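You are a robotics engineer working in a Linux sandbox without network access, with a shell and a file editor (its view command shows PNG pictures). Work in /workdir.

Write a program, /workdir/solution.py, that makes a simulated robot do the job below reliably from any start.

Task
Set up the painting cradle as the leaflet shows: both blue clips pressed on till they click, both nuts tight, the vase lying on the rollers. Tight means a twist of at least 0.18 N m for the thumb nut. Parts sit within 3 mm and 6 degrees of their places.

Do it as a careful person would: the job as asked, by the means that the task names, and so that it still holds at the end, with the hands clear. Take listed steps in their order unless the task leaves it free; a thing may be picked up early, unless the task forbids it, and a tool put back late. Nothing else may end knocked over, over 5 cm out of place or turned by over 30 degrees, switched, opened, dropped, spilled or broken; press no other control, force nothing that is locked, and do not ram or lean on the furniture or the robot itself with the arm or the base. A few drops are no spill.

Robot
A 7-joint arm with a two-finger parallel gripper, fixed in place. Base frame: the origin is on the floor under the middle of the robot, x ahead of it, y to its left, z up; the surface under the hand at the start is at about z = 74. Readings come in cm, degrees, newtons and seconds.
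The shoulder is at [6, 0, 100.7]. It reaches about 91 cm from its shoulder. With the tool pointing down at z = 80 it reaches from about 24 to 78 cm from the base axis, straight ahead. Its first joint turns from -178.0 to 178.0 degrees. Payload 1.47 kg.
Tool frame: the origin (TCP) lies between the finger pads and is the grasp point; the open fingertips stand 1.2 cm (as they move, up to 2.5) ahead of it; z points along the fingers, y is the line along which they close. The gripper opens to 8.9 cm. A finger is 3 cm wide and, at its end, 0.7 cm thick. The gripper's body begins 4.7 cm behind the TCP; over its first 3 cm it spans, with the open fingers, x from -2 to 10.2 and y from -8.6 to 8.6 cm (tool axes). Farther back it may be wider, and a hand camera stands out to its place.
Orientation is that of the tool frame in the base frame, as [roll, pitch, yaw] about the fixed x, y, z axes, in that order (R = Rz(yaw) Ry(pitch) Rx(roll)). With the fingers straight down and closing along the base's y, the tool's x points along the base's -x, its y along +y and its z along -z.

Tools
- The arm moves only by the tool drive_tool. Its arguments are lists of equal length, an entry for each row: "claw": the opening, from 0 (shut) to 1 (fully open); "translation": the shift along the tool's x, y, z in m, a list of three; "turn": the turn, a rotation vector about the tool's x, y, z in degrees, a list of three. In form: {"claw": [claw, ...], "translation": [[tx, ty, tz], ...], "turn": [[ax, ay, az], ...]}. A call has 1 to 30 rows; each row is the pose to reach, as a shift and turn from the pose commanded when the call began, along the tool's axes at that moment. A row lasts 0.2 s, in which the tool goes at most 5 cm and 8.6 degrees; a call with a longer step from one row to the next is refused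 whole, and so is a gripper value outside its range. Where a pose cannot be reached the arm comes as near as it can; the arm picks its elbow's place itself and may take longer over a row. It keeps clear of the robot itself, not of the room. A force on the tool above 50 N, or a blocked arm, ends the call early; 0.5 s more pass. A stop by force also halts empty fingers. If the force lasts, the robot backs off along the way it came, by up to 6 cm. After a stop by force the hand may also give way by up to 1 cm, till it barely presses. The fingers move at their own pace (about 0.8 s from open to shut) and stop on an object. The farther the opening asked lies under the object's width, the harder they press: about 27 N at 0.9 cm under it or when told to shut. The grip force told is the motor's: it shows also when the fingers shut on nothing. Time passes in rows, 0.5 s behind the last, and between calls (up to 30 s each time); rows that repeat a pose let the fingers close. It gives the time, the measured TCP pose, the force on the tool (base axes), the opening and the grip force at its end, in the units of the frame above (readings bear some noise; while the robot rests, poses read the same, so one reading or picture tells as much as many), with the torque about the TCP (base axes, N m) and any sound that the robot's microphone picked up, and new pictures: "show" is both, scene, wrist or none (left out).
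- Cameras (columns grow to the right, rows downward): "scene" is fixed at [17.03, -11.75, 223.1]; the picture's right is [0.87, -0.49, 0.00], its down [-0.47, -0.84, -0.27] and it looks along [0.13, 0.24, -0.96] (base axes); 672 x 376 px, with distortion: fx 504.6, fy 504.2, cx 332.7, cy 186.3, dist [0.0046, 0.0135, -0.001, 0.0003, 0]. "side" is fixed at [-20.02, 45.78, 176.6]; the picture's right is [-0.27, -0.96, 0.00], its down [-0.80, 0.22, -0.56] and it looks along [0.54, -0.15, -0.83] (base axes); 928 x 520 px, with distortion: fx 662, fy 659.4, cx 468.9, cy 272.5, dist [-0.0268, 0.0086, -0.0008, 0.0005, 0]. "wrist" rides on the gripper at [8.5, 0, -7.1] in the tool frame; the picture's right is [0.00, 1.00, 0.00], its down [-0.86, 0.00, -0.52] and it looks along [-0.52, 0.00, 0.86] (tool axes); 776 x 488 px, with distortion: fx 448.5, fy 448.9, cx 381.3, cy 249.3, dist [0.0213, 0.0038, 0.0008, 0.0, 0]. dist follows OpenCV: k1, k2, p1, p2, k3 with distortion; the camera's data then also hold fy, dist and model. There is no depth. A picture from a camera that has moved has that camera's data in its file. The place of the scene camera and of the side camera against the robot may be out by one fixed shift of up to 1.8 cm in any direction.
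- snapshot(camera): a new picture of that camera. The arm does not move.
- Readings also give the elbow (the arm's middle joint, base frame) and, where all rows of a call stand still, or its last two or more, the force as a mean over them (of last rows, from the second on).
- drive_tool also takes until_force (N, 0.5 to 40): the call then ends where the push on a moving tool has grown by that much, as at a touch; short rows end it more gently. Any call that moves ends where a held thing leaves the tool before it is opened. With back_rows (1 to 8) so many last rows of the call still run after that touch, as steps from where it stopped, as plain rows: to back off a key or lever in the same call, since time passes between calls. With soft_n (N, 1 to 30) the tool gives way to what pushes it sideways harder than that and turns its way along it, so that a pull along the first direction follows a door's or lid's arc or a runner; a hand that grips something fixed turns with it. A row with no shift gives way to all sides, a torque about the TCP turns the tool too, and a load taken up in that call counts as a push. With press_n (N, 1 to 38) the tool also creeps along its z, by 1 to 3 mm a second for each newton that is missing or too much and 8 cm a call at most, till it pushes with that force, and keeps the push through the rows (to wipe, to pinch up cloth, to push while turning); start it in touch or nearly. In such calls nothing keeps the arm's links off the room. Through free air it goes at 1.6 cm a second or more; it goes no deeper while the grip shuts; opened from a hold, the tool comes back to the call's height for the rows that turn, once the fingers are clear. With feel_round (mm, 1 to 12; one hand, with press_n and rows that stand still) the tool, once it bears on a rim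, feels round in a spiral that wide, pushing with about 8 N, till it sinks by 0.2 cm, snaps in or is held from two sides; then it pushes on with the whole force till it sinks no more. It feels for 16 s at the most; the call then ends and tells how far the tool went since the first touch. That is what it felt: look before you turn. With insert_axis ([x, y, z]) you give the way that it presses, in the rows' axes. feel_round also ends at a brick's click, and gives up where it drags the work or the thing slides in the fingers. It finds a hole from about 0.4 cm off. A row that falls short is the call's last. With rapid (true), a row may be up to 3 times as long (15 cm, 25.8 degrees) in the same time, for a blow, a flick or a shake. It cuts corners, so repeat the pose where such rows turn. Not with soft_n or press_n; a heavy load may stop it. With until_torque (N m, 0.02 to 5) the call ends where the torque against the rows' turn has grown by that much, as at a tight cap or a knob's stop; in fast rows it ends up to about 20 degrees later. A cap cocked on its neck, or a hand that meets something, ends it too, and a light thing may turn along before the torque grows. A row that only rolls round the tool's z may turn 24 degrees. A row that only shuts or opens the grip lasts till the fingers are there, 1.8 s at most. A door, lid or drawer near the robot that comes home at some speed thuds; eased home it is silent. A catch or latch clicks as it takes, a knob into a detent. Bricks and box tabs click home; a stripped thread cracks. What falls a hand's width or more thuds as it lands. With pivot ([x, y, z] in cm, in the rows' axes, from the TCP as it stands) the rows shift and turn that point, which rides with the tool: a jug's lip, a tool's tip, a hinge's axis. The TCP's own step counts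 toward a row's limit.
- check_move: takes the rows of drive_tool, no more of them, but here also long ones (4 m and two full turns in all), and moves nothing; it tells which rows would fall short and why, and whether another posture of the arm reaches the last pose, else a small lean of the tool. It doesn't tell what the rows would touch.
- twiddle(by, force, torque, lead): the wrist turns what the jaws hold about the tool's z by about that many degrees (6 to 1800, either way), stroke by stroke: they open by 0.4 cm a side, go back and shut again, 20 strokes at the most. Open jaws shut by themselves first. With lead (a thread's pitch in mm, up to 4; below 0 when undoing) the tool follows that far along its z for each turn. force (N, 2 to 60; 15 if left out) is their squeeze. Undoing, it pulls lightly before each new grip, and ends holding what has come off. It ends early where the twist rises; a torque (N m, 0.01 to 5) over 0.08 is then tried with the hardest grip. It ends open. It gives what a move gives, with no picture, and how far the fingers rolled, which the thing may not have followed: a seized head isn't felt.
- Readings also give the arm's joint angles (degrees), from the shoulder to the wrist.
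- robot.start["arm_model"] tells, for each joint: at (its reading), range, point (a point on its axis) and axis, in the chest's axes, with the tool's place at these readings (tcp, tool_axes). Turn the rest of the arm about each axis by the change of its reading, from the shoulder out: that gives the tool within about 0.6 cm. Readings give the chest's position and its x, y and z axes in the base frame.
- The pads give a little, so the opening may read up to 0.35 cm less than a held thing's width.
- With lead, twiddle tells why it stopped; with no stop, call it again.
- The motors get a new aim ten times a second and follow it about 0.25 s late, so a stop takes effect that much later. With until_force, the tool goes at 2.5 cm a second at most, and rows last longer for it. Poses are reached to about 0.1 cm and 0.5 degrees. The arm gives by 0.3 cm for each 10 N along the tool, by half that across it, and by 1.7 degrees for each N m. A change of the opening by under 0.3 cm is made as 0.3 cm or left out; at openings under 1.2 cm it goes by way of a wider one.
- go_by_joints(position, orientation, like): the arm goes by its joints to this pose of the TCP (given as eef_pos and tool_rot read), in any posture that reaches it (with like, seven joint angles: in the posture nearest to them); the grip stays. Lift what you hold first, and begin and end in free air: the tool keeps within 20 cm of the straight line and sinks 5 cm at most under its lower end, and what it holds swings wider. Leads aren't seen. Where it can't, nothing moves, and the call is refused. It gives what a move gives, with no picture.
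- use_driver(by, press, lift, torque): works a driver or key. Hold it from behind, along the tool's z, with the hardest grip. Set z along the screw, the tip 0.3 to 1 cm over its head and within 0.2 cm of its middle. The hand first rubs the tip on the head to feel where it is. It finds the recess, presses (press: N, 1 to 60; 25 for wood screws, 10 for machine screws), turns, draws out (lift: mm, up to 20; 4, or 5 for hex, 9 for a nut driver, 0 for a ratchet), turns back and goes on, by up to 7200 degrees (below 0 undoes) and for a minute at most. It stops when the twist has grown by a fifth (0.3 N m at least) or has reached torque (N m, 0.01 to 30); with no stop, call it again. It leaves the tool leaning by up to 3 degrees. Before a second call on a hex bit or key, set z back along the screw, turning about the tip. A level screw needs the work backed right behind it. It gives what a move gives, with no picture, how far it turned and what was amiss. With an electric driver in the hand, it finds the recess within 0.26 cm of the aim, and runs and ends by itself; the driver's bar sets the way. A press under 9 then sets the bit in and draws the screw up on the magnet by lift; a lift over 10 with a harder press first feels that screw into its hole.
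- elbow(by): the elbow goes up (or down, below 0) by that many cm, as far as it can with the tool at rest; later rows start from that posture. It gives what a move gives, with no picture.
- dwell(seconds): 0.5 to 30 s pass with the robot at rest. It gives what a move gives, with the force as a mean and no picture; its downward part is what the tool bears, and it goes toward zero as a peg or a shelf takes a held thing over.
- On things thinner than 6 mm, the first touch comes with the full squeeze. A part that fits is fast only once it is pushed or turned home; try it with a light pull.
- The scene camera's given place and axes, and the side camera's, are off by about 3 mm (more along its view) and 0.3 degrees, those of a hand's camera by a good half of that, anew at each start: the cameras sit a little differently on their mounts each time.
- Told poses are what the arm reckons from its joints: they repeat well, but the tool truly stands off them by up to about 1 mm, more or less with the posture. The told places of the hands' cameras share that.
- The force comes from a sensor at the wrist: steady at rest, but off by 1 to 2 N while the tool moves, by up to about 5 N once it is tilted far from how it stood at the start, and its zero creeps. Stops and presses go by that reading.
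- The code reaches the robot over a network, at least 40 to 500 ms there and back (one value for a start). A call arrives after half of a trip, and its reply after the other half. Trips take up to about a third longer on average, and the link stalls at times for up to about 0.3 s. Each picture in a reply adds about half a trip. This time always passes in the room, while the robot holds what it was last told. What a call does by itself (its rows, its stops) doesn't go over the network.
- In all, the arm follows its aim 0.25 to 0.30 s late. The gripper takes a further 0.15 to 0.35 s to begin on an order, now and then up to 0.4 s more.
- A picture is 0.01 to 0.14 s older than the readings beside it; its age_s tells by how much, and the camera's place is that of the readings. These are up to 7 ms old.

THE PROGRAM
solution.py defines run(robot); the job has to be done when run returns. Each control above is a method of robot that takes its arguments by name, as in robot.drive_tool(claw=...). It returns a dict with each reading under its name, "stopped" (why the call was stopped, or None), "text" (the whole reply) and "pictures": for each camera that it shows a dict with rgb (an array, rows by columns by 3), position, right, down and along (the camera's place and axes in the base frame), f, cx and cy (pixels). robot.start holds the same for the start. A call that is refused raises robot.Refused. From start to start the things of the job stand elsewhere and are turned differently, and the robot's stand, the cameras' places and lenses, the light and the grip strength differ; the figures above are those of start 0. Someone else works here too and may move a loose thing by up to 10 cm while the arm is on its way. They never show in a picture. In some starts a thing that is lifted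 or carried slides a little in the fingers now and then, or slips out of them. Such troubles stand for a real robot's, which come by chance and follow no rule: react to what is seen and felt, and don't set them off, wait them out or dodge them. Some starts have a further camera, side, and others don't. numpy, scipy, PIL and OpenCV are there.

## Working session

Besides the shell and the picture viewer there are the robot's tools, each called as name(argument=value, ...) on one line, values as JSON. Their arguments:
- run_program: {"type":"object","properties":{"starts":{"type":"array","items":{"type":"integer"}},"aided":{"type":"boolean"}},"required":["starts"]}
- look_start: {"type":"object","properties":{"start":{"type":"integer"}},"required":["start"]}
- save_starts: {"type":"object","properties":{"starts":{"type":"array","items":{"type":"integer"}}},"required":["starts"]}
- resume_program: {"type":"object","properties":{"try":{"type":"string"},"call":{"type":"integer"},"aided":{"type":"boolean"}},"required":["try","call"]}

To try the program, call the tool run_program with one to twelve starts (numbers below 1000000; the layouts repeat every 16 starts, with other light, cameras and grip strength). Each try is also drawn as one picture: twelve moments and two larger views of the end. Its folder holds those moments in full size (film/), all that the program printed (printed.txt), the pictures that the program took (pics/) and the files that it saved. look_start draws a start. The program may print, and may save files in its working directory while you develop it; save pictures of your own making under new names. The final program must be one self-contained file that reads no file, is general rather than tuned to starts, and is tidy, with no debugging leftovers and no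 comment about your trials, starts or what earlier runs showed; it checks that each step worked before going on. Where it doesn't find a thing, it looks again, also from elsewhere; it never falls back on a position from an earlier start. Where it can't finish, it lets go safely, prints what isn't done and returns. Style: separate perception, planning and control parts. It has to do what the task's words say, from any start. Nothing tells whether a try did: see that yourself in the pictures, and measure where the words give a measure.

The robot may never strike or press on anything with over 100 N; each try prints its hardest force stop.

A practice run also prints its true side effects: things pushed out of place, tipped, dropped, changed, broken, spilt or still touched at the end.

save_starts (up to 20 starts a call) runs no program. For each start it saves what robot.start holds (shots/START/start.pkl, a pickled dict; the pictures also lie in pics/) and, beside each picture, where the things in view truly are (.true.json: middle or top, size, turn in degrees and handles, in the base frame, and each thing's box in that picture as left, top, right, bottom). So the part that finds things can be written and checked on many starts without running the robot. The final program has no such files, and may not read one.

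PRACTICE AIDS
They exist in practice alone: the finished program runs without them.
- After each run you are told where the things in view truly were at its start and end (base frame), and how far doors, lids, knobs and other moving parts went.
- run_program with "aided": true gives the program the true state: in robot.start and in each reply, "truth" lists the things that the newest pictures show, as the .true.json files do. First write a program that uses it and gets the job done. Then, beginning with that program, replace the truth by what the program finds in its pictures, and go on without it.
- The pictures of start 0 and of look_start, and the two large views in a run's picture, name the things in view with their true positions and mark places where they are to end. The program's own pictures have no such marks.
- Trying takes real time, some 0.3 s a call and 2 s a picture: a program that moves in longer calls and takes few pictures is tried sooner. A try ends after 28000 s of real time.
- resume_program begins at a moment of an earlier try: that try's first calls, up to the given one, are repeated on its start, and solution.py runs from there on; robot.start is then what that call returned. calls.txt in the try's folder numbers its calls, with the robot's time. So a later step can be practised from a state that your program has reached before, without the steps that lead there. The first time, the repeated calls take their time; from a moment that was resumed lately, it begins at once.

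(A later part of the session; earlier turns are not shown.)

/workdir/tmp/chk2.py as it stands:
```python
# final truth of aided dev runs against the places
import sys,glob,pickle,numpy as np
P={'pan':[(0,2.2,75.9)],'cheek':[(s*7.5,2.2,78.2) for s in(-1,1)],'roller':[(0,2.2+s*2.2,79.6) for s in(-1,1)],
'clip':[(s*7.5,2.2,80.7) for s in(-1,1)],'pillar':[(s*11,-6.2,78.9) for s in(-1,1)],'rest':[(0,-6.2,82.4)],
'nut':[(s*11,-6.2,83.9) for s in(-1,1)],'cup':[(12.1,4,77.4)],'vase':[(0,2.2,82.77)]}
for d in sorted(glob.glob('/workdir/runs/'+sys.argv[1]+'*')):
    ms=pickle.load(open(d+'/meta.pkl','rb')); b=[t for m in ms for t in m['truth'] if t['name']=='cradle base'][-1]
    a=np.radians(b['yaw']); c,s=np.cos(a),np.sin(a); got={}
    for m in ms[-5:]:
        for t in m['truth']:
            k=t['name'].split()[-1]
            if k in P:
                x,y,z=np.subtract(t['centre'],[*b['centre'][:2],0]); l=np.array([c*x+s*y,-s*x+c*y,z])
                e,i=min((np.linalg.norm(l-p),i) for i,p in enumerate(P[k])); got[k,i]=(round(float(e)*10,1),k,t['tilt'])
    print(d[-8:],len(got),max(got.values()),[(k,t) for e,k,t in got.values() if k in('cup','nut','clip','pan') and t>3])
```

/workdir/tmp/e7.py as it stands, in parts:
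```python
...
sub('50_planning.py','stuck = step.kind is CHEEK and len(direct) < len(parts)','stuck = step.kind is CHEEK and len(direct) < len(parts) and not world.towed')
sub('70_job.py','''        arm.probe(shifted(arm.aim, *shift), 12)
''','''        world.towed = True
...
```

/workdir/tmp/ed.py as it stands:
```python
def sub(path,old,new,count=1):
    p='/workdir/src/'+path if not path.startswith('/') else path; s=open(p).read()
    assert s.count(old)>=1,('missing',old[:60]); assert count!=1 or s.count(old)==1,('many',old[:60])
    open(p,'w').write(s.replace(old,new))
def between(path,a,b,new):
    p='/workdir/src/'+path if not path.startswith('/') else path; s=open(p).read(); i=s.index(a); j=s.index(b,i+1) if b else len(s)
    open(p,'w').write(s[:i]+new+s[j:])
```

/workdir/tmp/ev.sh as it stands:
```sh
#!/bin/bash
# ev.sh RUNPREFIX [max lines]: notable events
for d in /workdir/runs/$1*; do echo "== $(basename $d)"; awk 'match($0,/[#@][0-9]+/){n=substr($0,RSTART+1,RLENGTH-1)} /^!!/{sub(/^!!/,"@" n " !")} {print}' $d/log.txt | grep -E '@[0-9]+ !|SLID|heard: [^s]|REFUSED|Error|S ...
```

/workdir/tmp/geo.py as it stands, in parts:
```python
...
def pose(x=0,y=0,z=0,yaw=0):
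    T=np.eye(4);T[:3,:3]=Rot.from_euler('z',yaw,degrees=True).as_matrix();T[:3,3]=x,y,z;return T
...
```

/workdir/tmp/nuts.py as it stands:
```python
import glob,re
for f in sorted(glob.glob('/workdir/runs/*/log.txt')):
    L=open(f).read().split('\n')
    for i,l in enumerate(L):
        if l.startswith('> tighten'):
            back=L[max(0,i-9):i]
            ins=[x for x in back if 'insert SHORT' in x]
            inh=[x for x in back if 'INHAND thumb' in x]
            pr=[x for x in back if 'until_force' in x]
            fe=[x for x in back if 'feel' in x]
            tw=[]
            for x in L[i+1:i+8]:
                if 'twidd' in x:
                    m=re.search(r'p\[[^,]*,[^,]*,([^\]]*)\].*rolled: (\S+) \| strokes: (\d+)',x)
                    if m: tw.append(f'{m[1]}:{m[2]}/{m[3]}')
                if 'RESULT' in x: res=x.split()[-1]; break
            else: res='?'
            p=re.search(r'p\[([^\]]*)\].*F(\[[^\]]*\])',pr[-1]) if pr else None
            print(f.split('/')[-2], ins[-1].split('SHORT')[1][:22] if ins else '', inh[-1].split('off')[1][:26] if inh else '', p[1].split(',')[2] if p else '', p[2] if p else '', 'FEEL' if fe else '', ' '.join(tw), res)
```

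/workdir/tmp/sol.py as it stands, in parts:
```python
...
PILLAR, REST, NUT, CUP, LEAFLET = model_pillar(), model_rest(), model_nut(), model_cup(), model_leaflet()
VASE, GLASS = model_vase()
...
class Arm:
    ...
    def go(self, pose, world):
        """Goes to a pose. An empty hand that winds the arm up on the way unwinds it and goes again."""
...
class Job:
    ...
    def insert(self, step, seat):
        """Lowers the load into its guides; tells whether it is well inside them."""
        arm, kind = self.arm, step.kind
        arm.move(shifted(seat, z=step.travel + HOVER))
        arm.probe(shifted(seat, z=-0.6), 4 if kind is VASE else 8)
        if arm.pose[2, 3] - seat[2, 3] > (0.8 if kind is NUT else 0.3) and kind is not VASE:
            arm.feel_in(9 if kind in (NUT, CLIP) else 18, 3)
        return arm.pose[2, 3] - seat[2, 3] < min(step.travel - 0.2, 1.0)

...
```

```bash
cd /workdir/tmp; python - <<'E'
from ed import *
sub('70_job.py','''        """Lowers the load into its guides; tells whether it is well inside them."""
''','''        """Lowers the load into its guides; tells whether it is well inside them.

        A nut is always felt for: one that rests on its stud's tip stands hardly higher, and falls off when let go.
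        """
''')
sub('70_job.py','''        if arm.pose[2, 3] - seat[2, 3] > (0.8 if kind is NUT else 0.3) and kind is not VASE:''','''        if kind is NUT or arm.pose[2, 3] - seat[2, 3] > 0.3 and kind is not VASE:''')
E
cd ..; ./build.sh dev_log.py; awk 'length>120' tmp/sol.py; python tmp/chk2.py 043
```

```text
start400 14 (1.4, 'roller', 10) []
start401 14 (1.5, 'pan', 0) []
start402 14 (505.0, 'nut', 90) [('nut', 90)]
start403 14 (2.2, 'pan', 0) []
start404 14 (1.0, 'vase', 90) []
start406 14 (1.4, 'cup', 0) []
start407 14 (1.2, 'vase', 90) []
start408 14 (1.7, 'cup', 0) []
start410 14 (1.5, 'pan', 0) []
start412 14 (1.4, 'pan', 0) []
start413 14 (1.0, 'rest', 0) []
start414 14 (1.5, 'pan', 0) []
```

run_program(starts=[415,416,417,418,419,420,421,422,423,424,425,426], aided=true)

```text
start 415: the program ran to its end; ended at 1179 s after 347 calls; force stops 0; side effects: none; picture: runs/046_start415/film.png
truly, at the start (base frame, cm): cradle base middle [42.4, 38.2, 79.0], turned -45.0 degrees; drip pan middle [69.6, 8.0, 74.9], turned 48.0 degrees; slotted cheek middle [29.3, 75.9, 78.0], turned -47.0 degrees; rubber roller middle [17.4, 49.7, 75.4], turned -59.0 degrees; rest pillar middle [79.9, 37.1, 76.9], turned 90.0 degrees; slotted cheek middle [33.4, 71.6, 78.0], turned -47.0 degrees; rubber roller middle [26.4, 58.9, 76.2], turned -44.0 degrees; rest pillar middle [40.8, 21.9, 76.9], turned -11.0 degrees; hand rest middle [24.0, 30.7, 74.6], turned 132.0 degrees; brush cup middle [69.2, 19.2, 76.4], turned 171.0 degrees; half painted vase middle [64.7, 28.4, 80.0], turned 38.0 degrees; keeper clip middle [13.1, 69.8, 74.9], turned 142.0 degrees; thumb nut middle [54.0, 43.5, 74.9], turned -27.0 degrees; keeper clip middle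 [4.0, 73.0, 74.9], turned 52.0 degrees; thumb nut middle [58.6, 19.8, 74.9], turned -171.0 degrees; roller holder middle [24.5, 56.9, 74.7], turned -44.0 degrees
truly, at the end (base frame, cm): cradle base middle [42.4, 38.2, 79.0], turned -45.0 degrees; drip pan middle [43.9, 39.7, 75.9], turned 135.0 degrees; slotted cheek middle [49.3, 34.5, 78.2], turned -45.0 degrees; rubber roller middle [42.4, 38.2, 79.6], turned -45.0 degrees; rest pillar middle [45.8, 26.0, 78.9], turned 167.0 degrees; slotted cheek middle [38.6, 45.1, 78.2], turned -45.0 degrees; rubber roller middle [45.5, 41.3, 79.6], turned -45.0 degrees; rest pillar middle [30.2, 41.6, 78.9], turned 31.0 degrees; hand rest middle [38.1, 33.8, 82.4], turned 135.0 degrees; brush cup middle [53.8, 32.5, 77.4], turned 125.0 degrees; half painted vase middle [43.9, 39.8, 82.8], turned 45.0 degrees; keeper clip middle [38.6, 45.1, 80.7], turned 135.0 degrees; thumb nut middle [45.8, 26.0, 83.9], turned 0.0 degrees; keeper clip middle [49.3, 34.5, 80.7], turned 135.0 degrees; thumb nut middle [30.2, 41.5, 83.9], turned -80.0 degrees; leaflet middle [60.0, 55.8, 87.3], turned -45.0 degrees
notes [53, 209, 245, 347]

start 416: the program ran to its end; ended at 1083 s after 317 calls; force stops 0; side effects: none; picture: runs/046_start416/film.png
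truly, at the start (base frame, cm): cradle base middle [42.4, 31.1, 79.0], turned -45.0 degrees; drip pan middle [60.0, 10.8, 74.9], turned 131.0 degrees; slotted cheek middle [29.7, 65.9, 78.0], turned -44.0 degrees; rubber roller middle [19.2, 49.1, 76.2], turned -48.0 degrees; rest pillar middle [66.1, -5.8, 76.9], turned -177.0 degrees; slotted cheek middle [34.0, 61.7, 78.0], turned -44.0 degrees; rubber roller middle [23.3, 52.8, 76.2], turned -48.0 degrees; rest pillar middle [39.4, 12.1, 76.9], turned 1.0 degrees; hand rest middle [29.1, 25.0, 74.6], turned -55.0 degrees; brush cup middle [60.4, -3.4, 76.4], turned -157.0 degrees; half painted vase middle [74.7, 21.6, 80.0], turned 177.0 degrees; keeper clip middle [21.4, 75.4, 74.9], turned -9.0 degrees; thumb nut middle [43.3, 8.7, 74.9], turned 105.0 degrees; keeper clip middle [15.7, 40.6, 74.9], turned -167.0 degrees; thumb nut middle [48.7, 6.1, 74.9], turned -146.0 degrees; leaflet middle [58.0, 47.6, 87.3], turned -47.0 degrees
truly, at the end (base frame, cm): cradle base middle [42.4, 31.1, 79.0], turned -45.0 degrees; drip pan middle [43.9, 32.6, 75.9], turned 135.0 degrees; slotted cheek middle [49.3, 27.3, 78.2], turned -45.0 degrees; rubber roller middle [42.4, 31.1, 79.6], turned -45.0 degrees; rest pillar middle [30.2, 34.4, 78.9], turned -117.0 degrees; slotted cheek middle [38.7, 38.0, 78.2], turned -45.0 degrees; rubber roller middle [45.6, 34.2, 79.6], turned -45.0 degrees; rest pillar middle [45.7, 18.9, 78.9], turned -1.0 degrees; hand rest middle [38.0, 26.7, 82.4], turned -46.0 degrees; brush cup middle [53.8, 25.5, 77.4], turned -175.0 degrees; half painted vase middle [43.9, 32.7, 82.7], turned 45.0 degrees; keeper clip middle [49.3, 27.3, 80.7], turned -45.0 degrees; thumb nut middle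 [45.8, 19.0, 83.9], turned 31.0 degrees; keeper clip middle [38.7, 38.0, 80.7], turned 135.0 degrees; thumb nut middle [30.2, 34.5, 83.9], turned -42.0 degrees; leaflet middle [58.0, 47.6, 87.3], turned -47.0 degrees
notes [147, 317]

start 417: the program ran to its end; ended at 1091 s after 357 calls; force stops 0; side effects: none; picture: runs/046_start417/film.png
truly, at the start (base frame, cm): cradle base middle [42.4, 31.1, 79.0], turned -45.0 degrees; drip pan middle [66.2, 18.4, 74.9], turned -33.0 degrees; slotted cheek middle [25.1, 67.7, 78.0], turned -41.0 degrees; rubber roller middle [21.4, 47.5, 76.2], turned -45.0 degrees; rest pillar middle [79.6, 19.0, 76.9], turned -146.0 degrees; slotted cheek middle [29.6, 63.7, 78.0], turned -41.0 degrees; rubber roller middle [16.0, 42.3, 75.4], turned 127.0 degrees; rest pillar middle [62.0, 13.0, 76.9], turned -24.0 degrees; hand rest middle [23.9, 24.3, 74.6], turned 137.0 degrees; brush cup middle [71.2, 3.6, 76.4], turned -16.0 degrees; half painted vase middle [71.4, -8.8, 80.0], turned 127.0 degrees; keeper clip middle [16.5, 77.9, 74.9], turned 18.0 degrees; thumb nut middle [42.2, 11.1, 74.9], turned -176.0 degrees; keeper clip middle [2.7, 50.8, 74.9], turned -104.0 degrees; thumb nut middle [78.7, 5.3, 74.9], turned 80.0 degrees; roller holder middle [23.3, 49.5, 74.7], turned -45.0 degrees
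truly, at the end (base frame, cm): cradle base middle [42.4, 31.1, 79.0], turned -45.0 degrees; drip pan middle [44.1, 32.7, 75.9], turned -45.0 degrees; slotted cheek middle [49.3, 27.4, 78.2], turned -45.0 degrees; rubber roller middle [45.5, 34.3, 79.6], turned -45.0 degrees; rest pillar middle [45.7, 19.0, 78.9], turned 127.0 degrees; slotted cheek middle [38.6, 38.0, 78.2], turned -45.0 degrees; rubber roller middle [42.4, 31.0, 79.6], turned -45.0 degrees; rest pillar middle [30.3, 34.5, 78.9], turned 18.0 degrees; hand rest middle [38.0, 26.7, 82.4], turned 135.0 degrees; brush cup middle [53.7, 25.4, 77.4], turned -40.0 degrees; half painted vase middle [44.0, 32.6, 82.7], turned 45.0 degrees; keeper clip middle [49.3, 27.4, 80.7], turned -45.0 degrees; thumb nut middle [30.3, 34.5, 83.9], turned -113.0 degrees; keeper clip middle [38.6, 38.0, 80.7], turned 135.0 degrees; thumb nut middle [45.8, 19.0, 83.9], turned 0.0 degrees; leaflet middle [60.0, 48.7, 87.3], turned -45.0 degrees
notes [357]

start 418: the program ran to its end; ended at 1073 s after 335 calls; force stops 0; side effects: none; picture: runs/046_start418/film.png
truly, at the start (base frame, cm): cradle base middle [47.0, 22.0, 79.0], turned -90.0 degrees; drip pan middle [45.4, -27.3, 74.9], turned 86.0 degrees; slotted cheek middle [59.5, 56.2, 78.0], turned -78.0 degrees; rubber roller middle [30.9, 42.1, 75.4], turned -67.0 degrees; rest pillar middle [37.1, -2.7, 76.9], turned -25.0 degrees; slotted cheek middle [60.7, 50.4, 78.0], turned -78.0 degrees; rubber roller middle [46.9, 50.3, 76.2], turned -76.0 degrees; rest pillar middle [47.6, 0.1, 76.9], turned -100.0 degrees; hand rest middle [30.4, 16.5, 74.6], turned -81.0 degrees; brush cup middle [77.2, -7.6, 76.4], turned -166.0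 degrees; half painted vase middle [53.5, -5.3, 80.0], turned -86.0 degrees; keeper clip middle [50.0, 64.0, 74.9], turned 95.0 degrees; thumb nut middle [51.6, -13.5, 74.9], turned -114.0 degrees; keeper clip middle [54.4, 70.9, 74.9], turned 133.0 degrees; thumb nut middle [43.6, -7.7, 74.9], turned -162.0 degrees
truly, at the end (base frame, cm): cradle base middle [47.0, 22.0, 79.0], turned -90.0 degrees; drip pan middle [49.3, 22.1, 75.9], turned 90.0 degrees; slotted cheek middle [49.3, 14.5, 78.2], turned 90.0 degrees; rubber roller middle [51.4, 22.0, 79.6], turned -90.0 degrees; rest pillar middle [40.9, 11.0, 78.9], turned -67.0 degrees; slotted cheek middle [49.2, 29.5, 78.2], turned -90.0 degrees; rubber roller middle [47.0, 21.9, 79.6], turned -90.0 degrees; rest pillar middle [40.8, 33.0, 78.9], turned -53.0 degrees; hand rest middle [40.9, 22.0, 82.4], turned -90.0 degrees; brush cup middle [51.1, 9.9, 77.4], turned -84.0 degrees; half painted vase middle [49.2, 22.0, 82.8], turned -2.0 degrees; keeper clip middle [49.2, 29.5, 80.7], turned -90.0 degrees; thumb nut middle [40.8, 33.0, 83.9], turned -64.0 degrees; keeper clip middle [49.3, 14.5, 80.7], turned 90.0 degrees; thumb nut middle [40.8, 11.0, 83.9], turned 142.0 degrees; leaflet middle [70.3, 21.0, 87.3], turned -89.0 degrees
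notes [261, 335]

start 419: the program ran to its end; ended at 1543 s after 410 calls; force stops 0; side effects: none; picture: runs/046_start419/film.png
truly, at the start (base frame, cm): cradle base middle [31.7, 43.0, 79.0], turned 133.0 degrees; drip pan middle [71.6, 16.3, 74.9], turned -129.0 degrees; slotted cheek middle [31.1, 81.5, 78.0], turned -45.0 degrees; rubber roller middle [11.2, 59.4, 76.2], turned -45.0 degrees; rest pillar middle [54.9, 23.2, 76.9], turned 173.0 degrees; slotted cheek middle [35.3, 77.3, 78.0], turned -45.0 degrees; rubber roller middle [15.1, 63.4, 76.2], turned -45.0 degrees; rest pillar middle [40.9, 25.3, 76.9], turned -147.0 degrees; hand rest middle [16.4, 34.7, 74.6], turned 150.0 degrees; brush cup middle [47.2, 20.6, 76.4], turned 87.0 degrees; half painted vase middle [67.0, 31.8, 80.0], turned -56.0 degrees; keeper clip middle [-6.5, 63.8, 74.9], turned 114.0 degrees; thumb nut middle [52.9, 10.3, 74.9], turned -162.0 degrees; keeper clip middle [0.8, 47.9, 74.9], turned -152.0 degrees; thumb nut middle [55.1, -3.1, 74.9], turned 51.0 degrees
truly, at the end (base frame, cm): cradle base middle [31.7, 43.0, 79.0], turned 133.0 degrees; drip pan middle [30.1, 41.4, 75.9], turned -47.0 degrees; slotted cheek middle [25.0, 47.0, 78.2], turned -47.0 degrees; rubber roller middle [31.7, 42.9, 79.6], turned -47.0 degrees; rest pillar middle [43.6, 39.1, 78.9], turned 160.0 degrees; slotted cheek middle [35.2, 36.0, 78.2], turned 133.0 degrees; rubber roller middle [28.5, 39.9, 79.6], turned -47.0 degrees; rest pillar middle [28.7, 55.2, 78.9], turned -120.0 degrees; hand rest middle [36.2, 47.3, 82.4], turned 133.0 degrees; brush cup middle [20.5, 49.1, 77.4], turned 167.0 degrees; half painted vase middle [30.0, 41.5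, 82.7], turned 44.0 degrees; keeper clip middle [35.2, 36.0, 80.7], turned 134.0 degrees; thumb nut middle [43.7, 39.2, 83.9], turned -179.0 degrees; keeper clip middle [25.0, 47.0, 80.7], turned 134.0 degrees; thumb nut middle [28.7, 55.3, 83.9], turned -53.0 degrees; leaflet middle [50.2, 53.9, 87.3], turned -45.0 degrees
notes [50, 254, 304, 410]

start 420: the program ran to its end; ended at 1030 s after 311 calls; force stops 0; side effects: none; picture: runs/046_start420/film.png
truly, at the start (base frame, cm): cradle base middle [47.0, -3.0, 79.0], turned -90.0 degrees; drip pan middle [55.8, -27.7, 74.9], turned 90.0 degrees; slotted cheek middle [68.2, 25.1, 78.0], turned -71.0 degrees; rubber roller middle [44.1, 22.7, 76.2], turned -90.0 degrees; rest pillar middle [71.4, -38.4, 76.9], turned -70.0 degrees; slotted cheek middle [70.1, 19.4, 78.0], turned -71.0 degrees; rubber roller middle [49.8, 22.7, 76.2], turned -90.0 degrees; rest pillar middle [66.1, -41.9, 76.9], turned 86.0 degrees; hand rest middle [31.1, 6.6, 74.6], turned 110.0 degrees; brush cup middle [39.2, -30.9, 76.4], turned 1.0 degrees; half painted vase middle [32.4, -20.7, 80.0], turned 13.0 degrees; keeper clip middle [45.9, 48.3, 74.9], turned 102.0 degrees; thumb nut middle [34.0, -14.4, 74.9], turned -81.0 degrees; keeper clip middle [33.1, 27.9, 74.9], turned 116.0 degrees; thumb nut middle [39.7, -24.6, 74.9], turned 159.0 degrees; roller holder middle [46.9, 22.7, 74.7], turned -90.0 degrees
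truly, at the end (base frame, cm): cradle base middle [46.9, -3.0, 79.0], turned -90.0 degrees; drip pan middle [49.1, -3.1, 75.9], turned 89.0 degrees; slotted cheek middle [49.2, 4.4, 78.2], turned -90.0 degrees; rubber roller middle [46.9, -3.1, 79.6], turned -90.0 degrees; rest pillar middle [40.7, -14.0, 78.9], turned 2.0 degrees; slotted cheek middle [49.1, -10.5, 78.2], turned -90.0 degrees; rubber roller middle [51.3, -3.0, 79.6], turned -90.0 degrees; rest pillar middle [40.7, 7.9, 78.9], turned -174.0 degrees; hand rest middle [40.8, -3.0, 82.4], turned 89.0 degrees; brush cup middle [50.9, -15.2, 77.4], turned -22.0 degrees; half painted vase middle [49.2, -3.0, 82.8], turned 180.0 degrees; keeper clip middle [49.1, -10.5, 80.7], turned 90.0 degrees; thumb nut middle [40.6, -14.0, 83.9], turned -37.0 degrees; keeper clip middle [49.2, 4.4, 80.7], turned 90.0 degrees; thumb nut middle [40.8, 8.0, 83.9], turned -156.0 degrees; leaflet middle [72.3, -8.8, 87.3], turned -90.0 degrees
notes [311]

start 421: the program ran to its end; ended at 994 s after 321 calls; force stops 0; side effects: none; picture: runs/046_start421/film.png
truly, at the start (base frame, cm): cradle base middle [46.0, 27.6, 79.0], turned -45.0 degrees; drip pan middle [77.4, 6.4, 74.9], turned 19.0 degrees; slotted cheek middle [32.5, 60.8, 78.0], turned -45.0 degrees; rubber roller middle [21.8, 41.1, 76.2], turned -31.0 degrees; rest pillar middle [57.1, 9.0, 76.9], turned -166.0 degrees; slotted cheek middle [36.8, 56.6, 78.0], turned -45.0 degrees; rubber roller middle [26.8, 68.7, 75.4], turned 29.0 degrees; rest pillar middle [57.5, 2.0, 76.9], turned 147.0 degrees; hand rest middle [31.3, 18.3, 74.6], turned -39.0 degrees; brush cup middle [59.9, -3.2, 76.4], turned -29.0 degrees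; half painted vase middle [81.3, 18.7, 80.0], turned 129.0 degrees; keeper clip middle [10.1, 38.2, 74.9], turned 55.0 degrees; thumb nut middle [63.1, 6.4, 74.9], turned -72.0 degrees; keeper clip middle [11.2, 59.3, 74.9], turned 114.0 degrees; thumb nut middle [46.8, 7.8, 74.9], turned 161.0 degrees; roller holder middle [23.3, 43.5, 74.7], turned -31.0 degrees
truly, at the end (base frame, cm): cradle base middle [46.0, 27.6, 79.0], turned -45.0 degrees; drip pan middle [47.6, 29.3, 75.9], turned -45.0 degrees; slotted cheek middle [42.2, 34.4, 78.2], turned -45.0 degrees; rubber roller middle [45.9, 27.6, 79.6], turned -45.0 degrees; rest pillar middle [33.8, 30.9, 78.9], turned -111.0 degrees; slotted cheek middle [52.8, 23.8, 78.2], turned -45.0 degrees; rubber roller middle [49.1, 30.7, 79.6], turned -45.0 degrees; rest pillar middle [49.4, 15.5, 78.9], turned 140.0 degrees; hand rest middle [41.6, 23.2, 82.4], turned -46.0 degrees; brush cup middle [57.4, 21.9, 77.4], turned -47.0 degrees; half painted vase middle [47.4, 29.2, 82.7], turned 45.0 degrees; keeper clip middle [52.8, 23.8, 80.7], turned -45.0 degrees; thumb nut middle [33.8, 31.0, 83.9], turned 19.0 degrees; keeper clip middle [42.2, 34.4, 80.7], turned 136.0 degrees; thumb nut middle [49.4, 15.4, 83.9], turned 89.0 degrees; leaflet middle [61.8, 43.7, 87.3], turned -38.0 degrees
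notes [233, 321]

start 422: the program ran to its end; ended at 1127 s after 337 calls; force stops 0; side effects: none; picture: runs/046_start422/film.png
truly, at the start (base frame, cm): cradle base middle [37.7, 40.8, 79.0], turned 127.0 degrees; drip pan middle [62.9, 7.2, 74.9], turned 130.0 degrees; slotted cheek middle [21.7, 74.1, 78.0], turned -21.0 degrees; rubber roller middle [2.5, 55.6, 75.4], turned 159.0 degrees; rest pillar middle [69.6, 32.8, 76.9], turned -98.0 degrees; slotted cheek middle [27.3, 71.9, 78.0], turned -21.0 degrees; rubber roller middle [18.9, 59.9, 76.2], turned -46.0 degrees; rest pillar middle [54.4, 17.6, 76.9], turned -133.0 degrees; hand rest middle [18.4, 35.4, 74.6], turned -64.0 degrees; brush cup middle [32.1, 21.2, 76.4], turned 134.0 degrees; half painted vase middle [47.8, 13.9, 80.0], turned 77.0 degrees; keeper clip middle [6.8, 80.1, 74.9], turned -135.0 degrees; thumb nut middle [53.1, 25.7, 74.9], turned 49.0 degrees; keeper clip middle [5.6, 67.8, 74.9], turned -19.0 degrees; thumb nut middle [60.2, 22.9, 74.9], turned -147.0 degrees; roller holder middle [16.9, 57.9, 74.7], turned -46.0 degrees
truly, at the end (base frame, cm): cradle base middle [37.7, 40.8, 79.0], turned 127.0 degrees; drip pan middle [36.0, 39.4, 75.9], turned 127.0 degrees; slotted cheek middle [40.4, 33.4, 78.2], turned -53.0 degrees; rubber roller middle [37.7, 40.7, 79.6], turned 127.0 degrees; rest pillar middle [36.0, 53.3, 78.9], turned -100.0 degrees; slotted cheek middle [31.4, 45.5, 78.2], turned -53.0 degrees; rubber roller middle [34.1, 38.1, 79.6], turned -53.0 degrees; rest pillar middle [49.2, 35.7, 78.9], turned -116.0 degrees; hand rest middle [42.6, 44.5, 82.4], turned -53.0 degrees; brush cup middle [27.2, 48.1, 77.4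], turned -156.0 degrees; half painted vase middle [35.9, 39.5, 82.7], turned 37.0 degrees; keeper clip middle [31.4, 45.5, 80.7], turned -53.0 degrees; thumb nut middle [36.0, 53.3, 83.9], turned 45.0 degrees; keeper clip middle [40.4, 33.4, 80.7], turned -53.0 degrees; thumb nut middle [49.3, 35.8, 83.9], turned -175.0 degrees; leaflet middle [52.9, 55.8, 87.3], turned -45.0 degrees
notes [337]

start 423: the program ran to its end; ended at 1079 s after 304 calls; force stops 0; side effects: none; picture: runs/046_start423/film.png
truly, at the start (base frame, cm): cradle base middle [47.0, 2.0, 79.0], turned -90.0 degrees; drip pan middle [35.7, -23.9, 74.9], turned -8.0 degrees; slotted cheek middle [61.0, 35.0, 78.0], turned -90.0 degrees; rubber roller middle [50.6, 50.0, 75.4], turned -20.0 degrees; rest pillar middle [27.6, -7.9, 76.9], turned 134.0 degrees; slotted cheek middle [61.0, 29.0, 78.0], turned -90.0 degrees; rubber roller middle [48.0, 30.9, 76.2], turned -109.0 degrees; rest pillar middle [56.0, -37.6, 76.9], turned -28.0 degrees; hand rest middle [32.8, 3.8, 74.6], turned -89.0 degrees; brush cup middle [73.7, -28.5, 76.4], turned 8.0 degrees; half painted vase middle [51.9, -22.3, 80.0], turned -5.0 degrees; keeper clip middle [30.8, 22.4, 74.9], turned 14.0 degrees; thumb nut middle [46.4, -34.7, 74.9], turned 12.0 degrees; keeper clip middle [63.0, 44.5, 74.9], turned -10.0 degrees; thumb nut middle [32.7, -37.1, 74.9], turned -161.0 degrees
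truly, at the end (base frame, cm): cradle base middle [47.0, 2.0, 79.0], turned -90.0 degrees; drip pan middle [49.3, 2.1, 75.9], turned -90.0 degrees; slotted cheek middle [49.3, 9.5, 78.2], turned -90.0 degrees; rubber roller middle [47.0, 2.0, 79.6], turned 90.0 degrees; rest pillar middle [40.8, -8.9, 78.9], turned 158.0 degrees; slotted cheek middle [49.2, -5.5, 78.2], turned -90.0 degrees; rubber roller middle [51.4, 2.0, 79.6], turned -90.0 degrees; rest pillar middle [40.8, 12.9, 78.9], turned 55.0 degrees; hand rest middle [40.8, 2.0, 82.4], turned -90.0 degrees; brush cup middle [51.1, -10.1, 77.4], turned -51.0 degrees; half painted vase middle [49.2, 1.9, 82.8], turned 179.0 degrees; keeper clip middle [49.2, -5.5, 80.7], turned -89.0 degrees; thumb nut middle [40.8, 13.0, 83.9], turned 117.0 degrees; keeper clip middle [49.3, 9.5, 80.7], turned -90.0 degrees; thumb nut middle [40.8, -9.0, 83.9], turned 130.0 degrees; leaflet middle [68.3, 3.2, 87.3], turned -87.0 degrees
notes [304]

start 424: the program ran to its end; ended at 1088 s after 298 calls; force stops 0; side effects: none; picture: runs/046_start424/film.png
truly, at the start (base frame, cm): cradle base middle [38.9, 34.7, 79.0], turned -45.0 degrees; drip pan middle [57.3, 20.4, 74.9], turned -56.0 degrees; slotted cheek middle [25.4, 67.1, 78.0], turned -44.0 degrees; rubber roller middle [-1.9, 64.6, 75.4], turned -131.0 degrees; rest pillar middle [28.4, 18.8, 76.9], turned -140.0 degrees; slotted cheek middle [29.8, 62.9, 78.0], turned -44.0 degrees; rubber roller middle [11.5, 41.0, 75.4], turned 146.0 degrees; rest pillar middle [52.9, 37.1, 76.9], turned -92.0 degrees; hand rest middle [29.8, 25.0, 74.6], turned -41.0 degrees; brush cup middle [73.6, 8.8, 76.4], turned -173.0 degrees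; half painted vase middle [72.9, 24.4, 80.0], turned 174.0 degrees; keeper clip middle [13.4, 71.0, 74.9], turned -53.0 degrees; thumb nut middle [46.3, 9.4, 74.9], turned 149.0 degrees; keeper clip middle [24.0, 78.3, 74.9], turned 19.0 degrees; thumb nut middle [48.0, 15.8, 74.9], turned -174.0 degrees; leaflet middle [56.5, 52.2, 87.3], turned -45.0 degrees
truly, at the end (base frame, cm): cradle base middle [38.9, 34.6, 79.0], turned -45.0 degrees; drip pan middle [40.4, 36.3, 75.9], turned -45.0 degrees; slotted cheek middle [45.7, 30.9, 78.2], turned -45.0 degrees; rubber roller middle [38.8, 34.7, 79.6], turned -45.0 degrees; rest pillar middle [42.2, 22.6, 78.9], turned -170.0 degrees; slotted cheek middle [35.1, 41.6, 78.2], turned -45.0 degrees; rubber roller middle [42.0, 37.7, 79.6], turned 135.0 degrees; rest pillar middle [26.7, 38.1, 78.9], turned -62.0 degrees; hand rest middle [34.5, 30.3, 82.4], turned -45.0 degrees; brush cup middle [50.2, 28.9, 77.4], turned 151.0 degrees; half painted vase middle [40.4, 36.3, 82.8], turned 45.0 degrees; keeper clip middle [35.1, 41.6, 80.7], turned -45.0 degrees; thumb nut middle [42.3, 22.5, 83.9], turned 70.0 degrees; keeper clip middle [45.7, 30.9, 80.7], turned 135.0 degrees; thumb nut middle [26.7, 38.0, 83.9], turned -137.0 degrees; leaflet middle [56.5, 52.2, 87.3], turned -45.0 degrees
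notes [298]

start 425: the program ran to its end; ended at 1049 s after 316 calls; force stops 0; side effects: none; picture: runs/046_start425/film.png
truly, at the start (base frame, cm): cradle base middle [53.0, 27.6, 79.0], turned -45.0 degrees; drip pan middle [64.9, 7.0, 74.9], turned -148.0 degrees; slotted cheek middle [37.5, 64.6, 78.0], turned -39.0 degrees; rubber roller middle [18.4, 67.9, 75.4], turned -131.0 degrees; rest pillar middle [73.9, 17.2, 76.9], turned -111.0 degrees; slotted cheek middle [42.2, 60.9, 78.0], turned -39.0 degrees; rubber roller middle [35.3, 45.9, 76.2], turned -72.0 degrees; rest pillar middle [51.1, 3.6, 76.9], turned -35.0 degrees; hand rest middle [44.9, 16.1, 74.6], turned -44.0 degrees; brush cup middle [70.7, 1.1, 76.4], turned 28.0 degrees; half painted vase middle [79.2, -5.3, 80.0], turned -90.0 degrees; keeper clip middle [10.3, 48.5, 74.9], turned 147.0 degrees; thumb nut middle [38.8, 11.7, 74.9], turned 171.0 degrees; keeper clip middle [27.0, 30.8, 74.9], turned 12.0 degrees; thumb nut middle [81.3, 17.0, 74.9], turned 30.0 degrees
truly, at the end (base frame, cm): cradle base middle [53.0, 27.6, 79.0], turned -45.0 degrees; drip pan middle [54.6, 29.2, 75.9], turned 135.0 degrees; slotted cheek middle [60.0, 23.8, 78.2], turned -45.0 degrees; rubber roller middle [56.2, 30.7, 79.6], turned 135.0 degrees; rest pillar middle [40.9, 30.9, 78.9], turned -83.0 degrees; slotted cheek middle [49.3, 34.5, 78.2], turned -45.0 degrees; rubber roller middle [53.1, 27.6, 79.6], turned 135.0 degrees; rest pillar middle [56.5, 15.5, 78.9], turned -29.0 degrees; hand rest middle [48.6, 23.2, 82.4], turned -46.0 degrees; brush cup middle [64.5, 21.9, 77.4], turned 4.0 degrees; half painted vase middle [54.6, 29.2, 82.7], turned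 -135.0 degrees; keeper clip middle [49.3, 34.5, 80.7], turned 135.0 degrees; thumb nut middle [40.9, 31.0, 83.9], turned -95.0 degrees; keeper clip middle [60.0, 23.8, 80.7], turned -45.0 degrees; thumb nut middle [56.4, 15.4, 83.9], turned 45.0 degrees; leaflet middle [69.3, 44.1, 87.3], turned -42.0 degrees
notes [316]

start 426: the program ran to its end; ended at 992 s after 303 calls; force stops 0; side effects: none; picture: runs/046_start426/film.png
truly, at the start (base frame, cm): cradle base middle [49.1, -2.1, 79.0], turned 86.0 degrees; drip pan middle [34.9, -35.0, 74.9], turned 85.0 degrees; slotted cheek middle [62.6, 28.3, 78.0], turned -89.0 degrees; rubber roller middle [43.7, 23.5, 76.2], turned -90.0 degrees; rest pillar middle [44.4, -47.9, 76.9], turned -177.0 degrees; slotted cheek middle [62.6, 22.3, 78.0], turned -89.0 degrees; rubber roller middle [34.9, 22.5, 75.4], turned -80.0 degrees; rest pillar middle [33.1, -17.3, 76.9], turned -120.0 degrees; hand rest middle [32.9, -1.0, 74.6], turned -99.0 degrees; brush cup middle [45.7, -24.2, 76.4], turned 94.0 degrees; half painted vase middle [48.3, -36.0, 80.0], turned 143.0 degrees; keeper clip middle [49.6, 38.8, 74.9], turned -48.0 degrees; thumb nut middle [35.7, -24.6, 74.9], turned -97.0 degrees; keeper clip middle [35.2, 41.9, 74.9], turned 30.0 degrees; thumb nut middle [56.5, -35.0, 74.9], turned 21.0 degrees; leaflet middle [71.9, -3.0, 87.3], turned -90.0 degrees
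truly, at the end (base frame, cm): cradle base middle [49.1, -2.1, 79.0], turned 86.0 degrees; drip pan middle [46.9, -1.8, 75.9], turned 86.0 degrees; slotted cheek middle [47.5, 5.5, 78.2], turned -94.0 degrees; rubber roller middle [44.7, -1.8, 79.6], turned -94.0 degrees; rest pillar middle [54.5, -13.5, 78.9], turned -170.0 degrees; slotted cheek middle [46.4, -9.4, 78.2], turned -94.0 degrees; rubber roller middle [49.1, -2.1, 79.6], turned -94.0 degrees; rest pillar middle [56.0, 8.4, 78.9], turned -75.0 degrees; hand rest middle [55.2, -2.5, 82.4], turned -94.0 degrees; brush cup middle [45.9, 10.3, 77.4], turned -167.0 degrees; half painted vase middle [46.9, -2.0, 82.8], turned 176.0 degrees; keeper clip middle [46.4, -9.4, 80.7], turned -94.0 degrees; thumb nut middle [56.1, 8.4, 83.9], turned -70.0 degrees; keeper clip middle [47.5, 5.5, 80.7], turned 86.0 degrees; thumb nut middle [54.5, -13.5, 83.9], turned 1.0 degrees; leaflet middle [71.9, -3.0, 87.3], turned -90.0 degrees
notes [303]
```

```bash
cd /workdir; python tmp/chk2.py 046; tmp/ev.sh 046 | cut -c1-700; python tmp/nuts.py | grep ^046 | cut -c1-150; grep -h "press_n': 9" runs/046*/log.txt | sed -e 's/.* r\[/r[/' -e 's/J\[.*touch//' | cut -c1-150
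```

```text
start415 14 (1.0, 'nut', 0) []
start416 14 (1.3, 'cup', 0) []
start417 14 (1.5, 'pan', 0) []
start418 14 (1.4, 'pan', 0) []
start419 14 (1.6, 'pillar', 0) []
start420 14 (1.4, 'clip', 0) []
start421 14 (1.8, 'vase', 90) []
start422 14 (1.0, 'roller', 10) []
start423 14 (1.4, 'pan', 0) []
start424 14 (1.9, 'pillar', 0) []
start425 14 (1.5, 'clip', 0) []
start426 14 (1.5, 'pan', 0) []
== 046_start415
@53 ! pan: the part has left the fingers|@66 27s FOUND pan [43.85 39.74 75.95] mytilt0 s0.80 err[-0.05 0.04 0.05] -0.1 tilt0|@93 INHAND cheek off[-0.45 0. 1.13] tilt2 SLID|@209 ! pillar: the part has left the fingers|@221 6s FOUND pillar [79.11 37.07 76.96] mytilt0 s0.93 err[ 0.01 -0.03 0.06] -0.0 tilt0|@245 ! hand rest: the hand does not show where it was|@257 28s FOUND hand rest [31.26 24.58 74.74] mytilt0 s0.76 err[-0.04 0.08 0.14] -0.2 tilt0
== 046_start416
@147 ! clip does not show where it was|@158 12s FOUND clip [15.6 33.31 74.96] mytilt0 s0.93 err[0.1 0.01 0.06] 0.3 tilt0
== 046_start417
@50 INHAND pan off[ 0.18 -0.1 0.17] tilt0 SLID|@121 INHAND roller off[ 0.27 -0.04 0.1 ] tilt3 SLID
== 046_start418
@83 INHAND cheek off[-0.11 0.02 0.7 ] tilt2 SLID|@147 INHAND clip off[-0.09 -0. 0.25] tilt0 SLID|@261 ! nut: the part has left the fingers|@273 6s FOUND nut [42.12 -3.63 74.98] mytilt0 s0.94 err[ 0.02 -0.03 0.08] 0.0 tilt0
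== 046_start419
@50 ! pan: the part has left the fingers|@63 29s FOUND pan [49.59 23.06 74.84] mytilt0 s0.92 err[-0.01 -0.14 -0.06] -0.3 tilt0|@74 9s FOUND cup [45.14 19.31 76.35] mytilt0 s0.77 err[ 0.04 -0.09 -0.05] 0.0 tilt0|@89 plan_step took 8s|@254 ! hand rest: the hand does not show where it was|@264 27s FOUND hand rest [16.49 34.6 74.56] mytilt0 s0.83 confirmed err[ 0.09 -0.1 -0.04] 0.5 tilt0|@304 ! nut does not show where it was|@314 5s FOUND nut [63.47 -7.44 74.85] mytilt0 s0.87 err[-0.03 -0.14 -0.05] 0.0 tilt0|@371 INHAND vase off[0.18 0.02 0.61] tilt87 SLID
== 046_start420

== 046_start421
@71 INHAND cheek off[-0.26 -0.12 0.16] tilt0 SLID|@87 INHAND cheek off[-0.15 -0.16 0.13] tilt0 SLID|@233 ! nut does not show where it was|@244 6s FOUND nut [63.02 12.4 74.98] mytilt0 s1.00 err[ 0.02 -0.1 0.08] -0.0 tilt0|@291 INHAND cup off[-0.24 -0.12 0.16] tilt1 SLID|@306 INHAND vase off[-0.15 0.03 0.2 ] tilt90 SLID
== 046_start422
@125 INHAND roller off[-0.24 0.03 0.07] tilt1 SLID
== 046_start423
@51 INHAND pan off[-0.11 -0.12 0.19] tilt0 SLID|@99 INHAND roller off[-0.1 -0. 0.49] tilt9 SLID|@203 INHAND pillar off[-0.07 -0.03 0.33] tilt0 SLID
== 046_start424

== 046_start425

== 046_start426

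046_start415  [ 0.06 -0.12  0.5 ] T [ 0.09 -0.    0.07] tilt0  86.36 [0.9,0.4,0.9] FEEL 85.95:1080.0/7 85.92:950.0/6 85.85:132.0/3 True
046_start415  [-0.04  0.02  0.4 ] T [-0.03 -0.    0.1 ] tilt0  86.37 [1.0,0.2,0.5] FEEL 85.87:970.0/6 85.73:910.0/6 85.66:298.0/4 True
046_start416  [-0.29  0.22  0.13] T [-0.02 -0.07  0.17] tilt0  86.42 [0.2,0.1,0.8] FEEL 85.63:1080.0/7 85.59:950.0/6 85.61:131.0/3 True
046_start416  [-0.17  0.12  0.19] T [-0.17  0.02  0.18] tilt0  86.46 [0.7,0.0,0.3] FEEL 85.83:980.0/6 85.6:900.0/6 85.59:282.0/4 True
046_start417  [ 0.   -0.16  0.47] T [-0.05  0.15  0.15] tilt0  86.68 [-0.5,0.0,-0.1] FEEL 86.05:1080.0/7 85.74:950.0/6 85.65:180.0/3 True
046_start417  [0.06 0.05 0.31] True [0.05 0.07 0.11] tilt0  86.38 [-0.2,-0.6,0.3] FEEL 85.85:980.0/6 85.54:900.0/6 85.55:289.0/5 True
046_start418  [-0.07 -0.05  0.58] T [0.03 0.07 0.15] tilt1  86.46 [-0.5,0.5,1.1] FEEL 86.13:1080.0/7 85.83:930.0/6 85.8:127.0/3 True
046_start418  [-0.16 -0.28  0.26] T [ 0.05 -0.17  0.06] tilt0  86.33 [-1.7,1.3,-2.9] FEEL 85.84:950.0/6 85.55:900.0/6 85.58:309.0/4 True
046_start419  [ 0.08  0.03 -0.02] T [-0.12 -0.09 -0.09] tilt0  86.63 [-0.1,0.2,1.0] FEEL 85.83:1030.0/7 85.6:900.0/6 85.54:232.0/4 True
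046_start419  [ 0.02 -0.05  0.37] T [-0.1  -0.12 -0.03] tilt0  86.62 [0.3,0.7,1.3] FEEL 86.12:1060.0/7 85.91:900.0/6 85.79:599.0/9 85.85:133.0/5 True
046_start420  [0.05 0.04 0.56] True [-0.04 -0.15  0.11] tilt0  86.36 [0.3,0.2,1.1] FEEL 85.99:1080.0/7 85.69:1000.0/7 85.69:85.0/3 True
046_start420  [-0.28  0.07  0.49] T [-0.08 -0.02  0.08] tilt0  86.38 [0.3,-0.3,1.0] FEEL 86.01:1030.0/7 85.71:900.0/6 85.69:233.0/4 True
046_start421  [-0.06  0.09  0.3 ] T [ 0.11 -0.09  0.14] tilt0  86.32 [0.2,0.2,1.1] FEEL 85.69:1080.0/7 85.54:960.0/6 85.53:108.0/3 True
046_start421  [-0.06 -0.06  0.5 ] T [-0.16 -0.01  0.14] tilt0  86.42 [0.6,-0.5,0.8] FEEL 86.03:990.0/7 85.76:900.0/6 85.71:284.0/4 True
046_start422  [0.03 0.02 0.53] True [0.04 0.1  0.03] tilt1  86.76 [0.0,0.7,-0.3] FEEL 86.47:1060.0/7 86.3:880.0/6 86.2:232.0/4 True
046_start422  [0.02 0.06 0.35] True [-0.02  0.13  0.09] tilt0  86.82 [-0.7,1.0,0.2] FEEL 86.31:1060.0/7 86.0:900.0/6 85.91:207.0/4 True
046_start423  [-0.02  0.15  0.51] T [-0.17  0.03  0.17] tilt0  86.47 [-0.9,3.8,1.3] FEEL 86.15:1080.0/7 85.86:950.0/6 85.89:132.0/3 True
046_start423  [-0.12  0.03  0.32] T [-0.13  0.01 -0.04] tilt0  86.23 [-2.1,-0.4,-2.3] FEEL 85.9:980.0/6 85.64:900.0/6 85.59:309.0/4 True
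046_start424  [ 0.07 -0.14  0.52] T [0.02 0.07 0.07] tilt0  86.38 [0.1,-0.1,0.1] FEEL 85.85:1080.0/7 85.6:940.0/6 85.57:133.0/3 True
046_start424  [0.02 0.02 0.47] True [ 0.07 -0.06  0.15] tilt0  86.31 [-0.2,0.4,0.2] FEEL 85.78:970.0/6 85.57:814.0/7 85.58:348.0/5 True
046_start425  [-0.21  0.12 -0.09] T [-0.01 -0.    0.06] tilt0  86.36 [-3.1,-0.7,1.7] FEEL 85.49:1080.0/7 85.48:970.0/6 85.55:133.0/3 True
046_start425  [-0.09 -0.06  0.46] T [-0.12 -0.01  0.04] tilt0  86.37 [-0.3,0.3,0.1] FEEL 86.0:1000.0/7 85.79:900.0/6 85.8:257.0/4 True
046_start426  [ 0.04 -0.04  0.39] T [0.04 0.05 0.03] tilt1  86.76 [0.5,-0.1,1.2] FEEL 86.4:1070.0/7 86.2:880.0/6 86.15:206.0/4 True
046_start426  [-0.14 -0.04  0.13] T [-0.03  0.03  0.02] tilt1  86.74 [0.0,0.3,0.7] FEEL 86.05:1060.0/7 85.79:900.0/6 85.75:207.0/4 True
r[179.8,-0.5,134.6] F[1.2,0.6,0.2] w2.52 g17.6 : [-0.03,-0.06,-0.11] | stopped in row 3: it sank and bears again,or is held from two sides; the comman
r[-179.4,-0.6,-45.4] F[1.1,1.6,0.1] w2.56 g16.2 : [-0.07,0.05,-0.17] | stopped in row 3: it sank and bears again,or is held from two sides; the comman
r[179.3,1.7,133.3] F[0.3,1.0,1.0] w2.51 g15.6 : [-0.19,0.17,-0.45] | stopped in row 3: it sank and bears again,or is held from two sides; the commande
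r[179.8,-0.8,-46.8] F[-0.5,2.5,-1.7] w2.51 g16.2 : [-0.19,0.2,-0.44] | stopped in row 3: it sank and bears again,or is held from two sides; the comman
r[179.3,-0.5,135.4] F[-0.7,0.7,-0.3] w2.52 g15.9 : [-0.01,-0.11,-0.02] | stopped in row 3: it sank and bears again,or is held from two sides; the comm
r[-179.5,-0.5,-45.2] F[1.1,0.0,0.2] w2.55 g15.7 : [-0.03,0.01,-0.28] | stopped in row 3: it sank and bears again,or is held from two sides; the comman
r[179.7,-1.2,89.6] F[0.0,0.7,0.8] w2.52 g17.1 : [-0.02,-0.05,-0.04] | stopped in row 3: it sank and bears again,or is held from two sides; the command
r[-178.7,0.5,-92.0] F[-0.9,0.4,-0.5] w2.52 g19.9 : [-0.12,-0.31,-0.16] | stopped in row 3: it sank and bears again,or is held from two sides; the comm
r[-179.7,-0.7,15.1] F[0.4,11.2,3.9] w2.56 g17.1 : [0.05,-0.02,-0.62]
r[-180.0,-1.2,68.1] F[-0.1,0.6,1.2] w2.52 g16.6 : [-0.05,-0.15,-0.21] | stopped in row 3: it sank and bears again,or is held from two sides; the comma
r[179.5,-0.3,90.6] F[0.2,0.3,0.4] w2.52 g17.9 : [-0.01,-0.01,-0.04] | stopped in row 3: it sank and bears again,or is held from two sides; the command
r[-179.2,-0.3,-90.1] F[-0.5,-0.5,1.3] w2.52 g17.8 : [-0.2,0.07,-0.1] | stopped in row 3: it sank and bears again,or is held from two sides; the comman
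r[179.1,0.5,134.8] F[1.0,0.7,0.7] w2.6 g15.8 : [-0.07,0.02,-0.27] | stopped in row 3: it sank and bears again,or is held from two sides; the commanded
r[-178.9,-0.1,-44.4] F[1.0,-0.1,0.2] w2.6 g16.4 : [-0.04,-0.03,-0.08] | stopped in row 3: it sank and bears again,or is held from two sides; the comma
r[-179.2,-1.3,13.3] F[-0.4,1.0,-0.7] w2.52 g19.2 : [-0.03,-0.04,-0.08] | stopped in row 3: it sank and bears again,or is held from two sides; the comm
r[180.0,-1.5,60.5] F[-0.9,-0.1,-0.8] w2.57 g18.2 : [0.02,0.02,-0.24] | stopped in row 3: it sank and bears again,or is held from two sides; the comman
r[179.7,-0.6,0.0] F[1.7,-1.1,9.5] w1.93 g18.4 : [-0.23,0.16,-0.01]
r[179.1,-0.7,90.9] F[0.8,1.0,0.7] w2.52 g18.0 : [-0.03,-0.03,-0.06] | stopped in row 3: it sank and bears again,or is held from two sides; the command
r[-179.0,-0.5,-90.2] F[0.3,0.4,0.5] w2.52 g16.5 : [-0.1,0.05,0.01] | stopped in row 3: it sank and bears again,or is held from two sides; the commande
r[179.0,-1.1,134.5] F[0.5,0.8,0.4] w2.52 g17.2 : [0.0,-0.05,-0.1] | stopped in row 3: it sank and bears again,or is held from two sides; the commanded
r[-179.1,-0.2,-46.6] F[0.8,1.2,0.2] w2.52 g17.4 : [-0.02,-0.02,-0.15] | stopped in row 3: it sank and bears again,or is held from two sides; the comma
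r[179.8,0.1,137.8] F[0.3,0.7,-0.2] w2.59 g16.0 : [-0.11,0.07,-0.63] | stopped in row 3: it sank and bears again,or is held from two sides; the command
r[-178.9,-0.6,-44.3] F[0.1,0.2,-0.2] w2.52 g17.1 : [-0.07,0.0,-0.14] | stopped in row 3: it sank and bears again,or is held from two sides; the comman
r[-179.9,-1.1,-34.6] F[0.1,0.0,0.8] w2.58 g16.2 : [0.02,-0.02,-0.23] | stopped in row 3: it sank and bears again,or is held from two sides; the comman
r[-179.9,-1.5,14.1] F[-1.5,0.1,0.9] w2.58 g16.8 : [-0.17,-0.04,-0.44] | stopped in row 3: it sank and bears again,or is held from two sides; the comma
```

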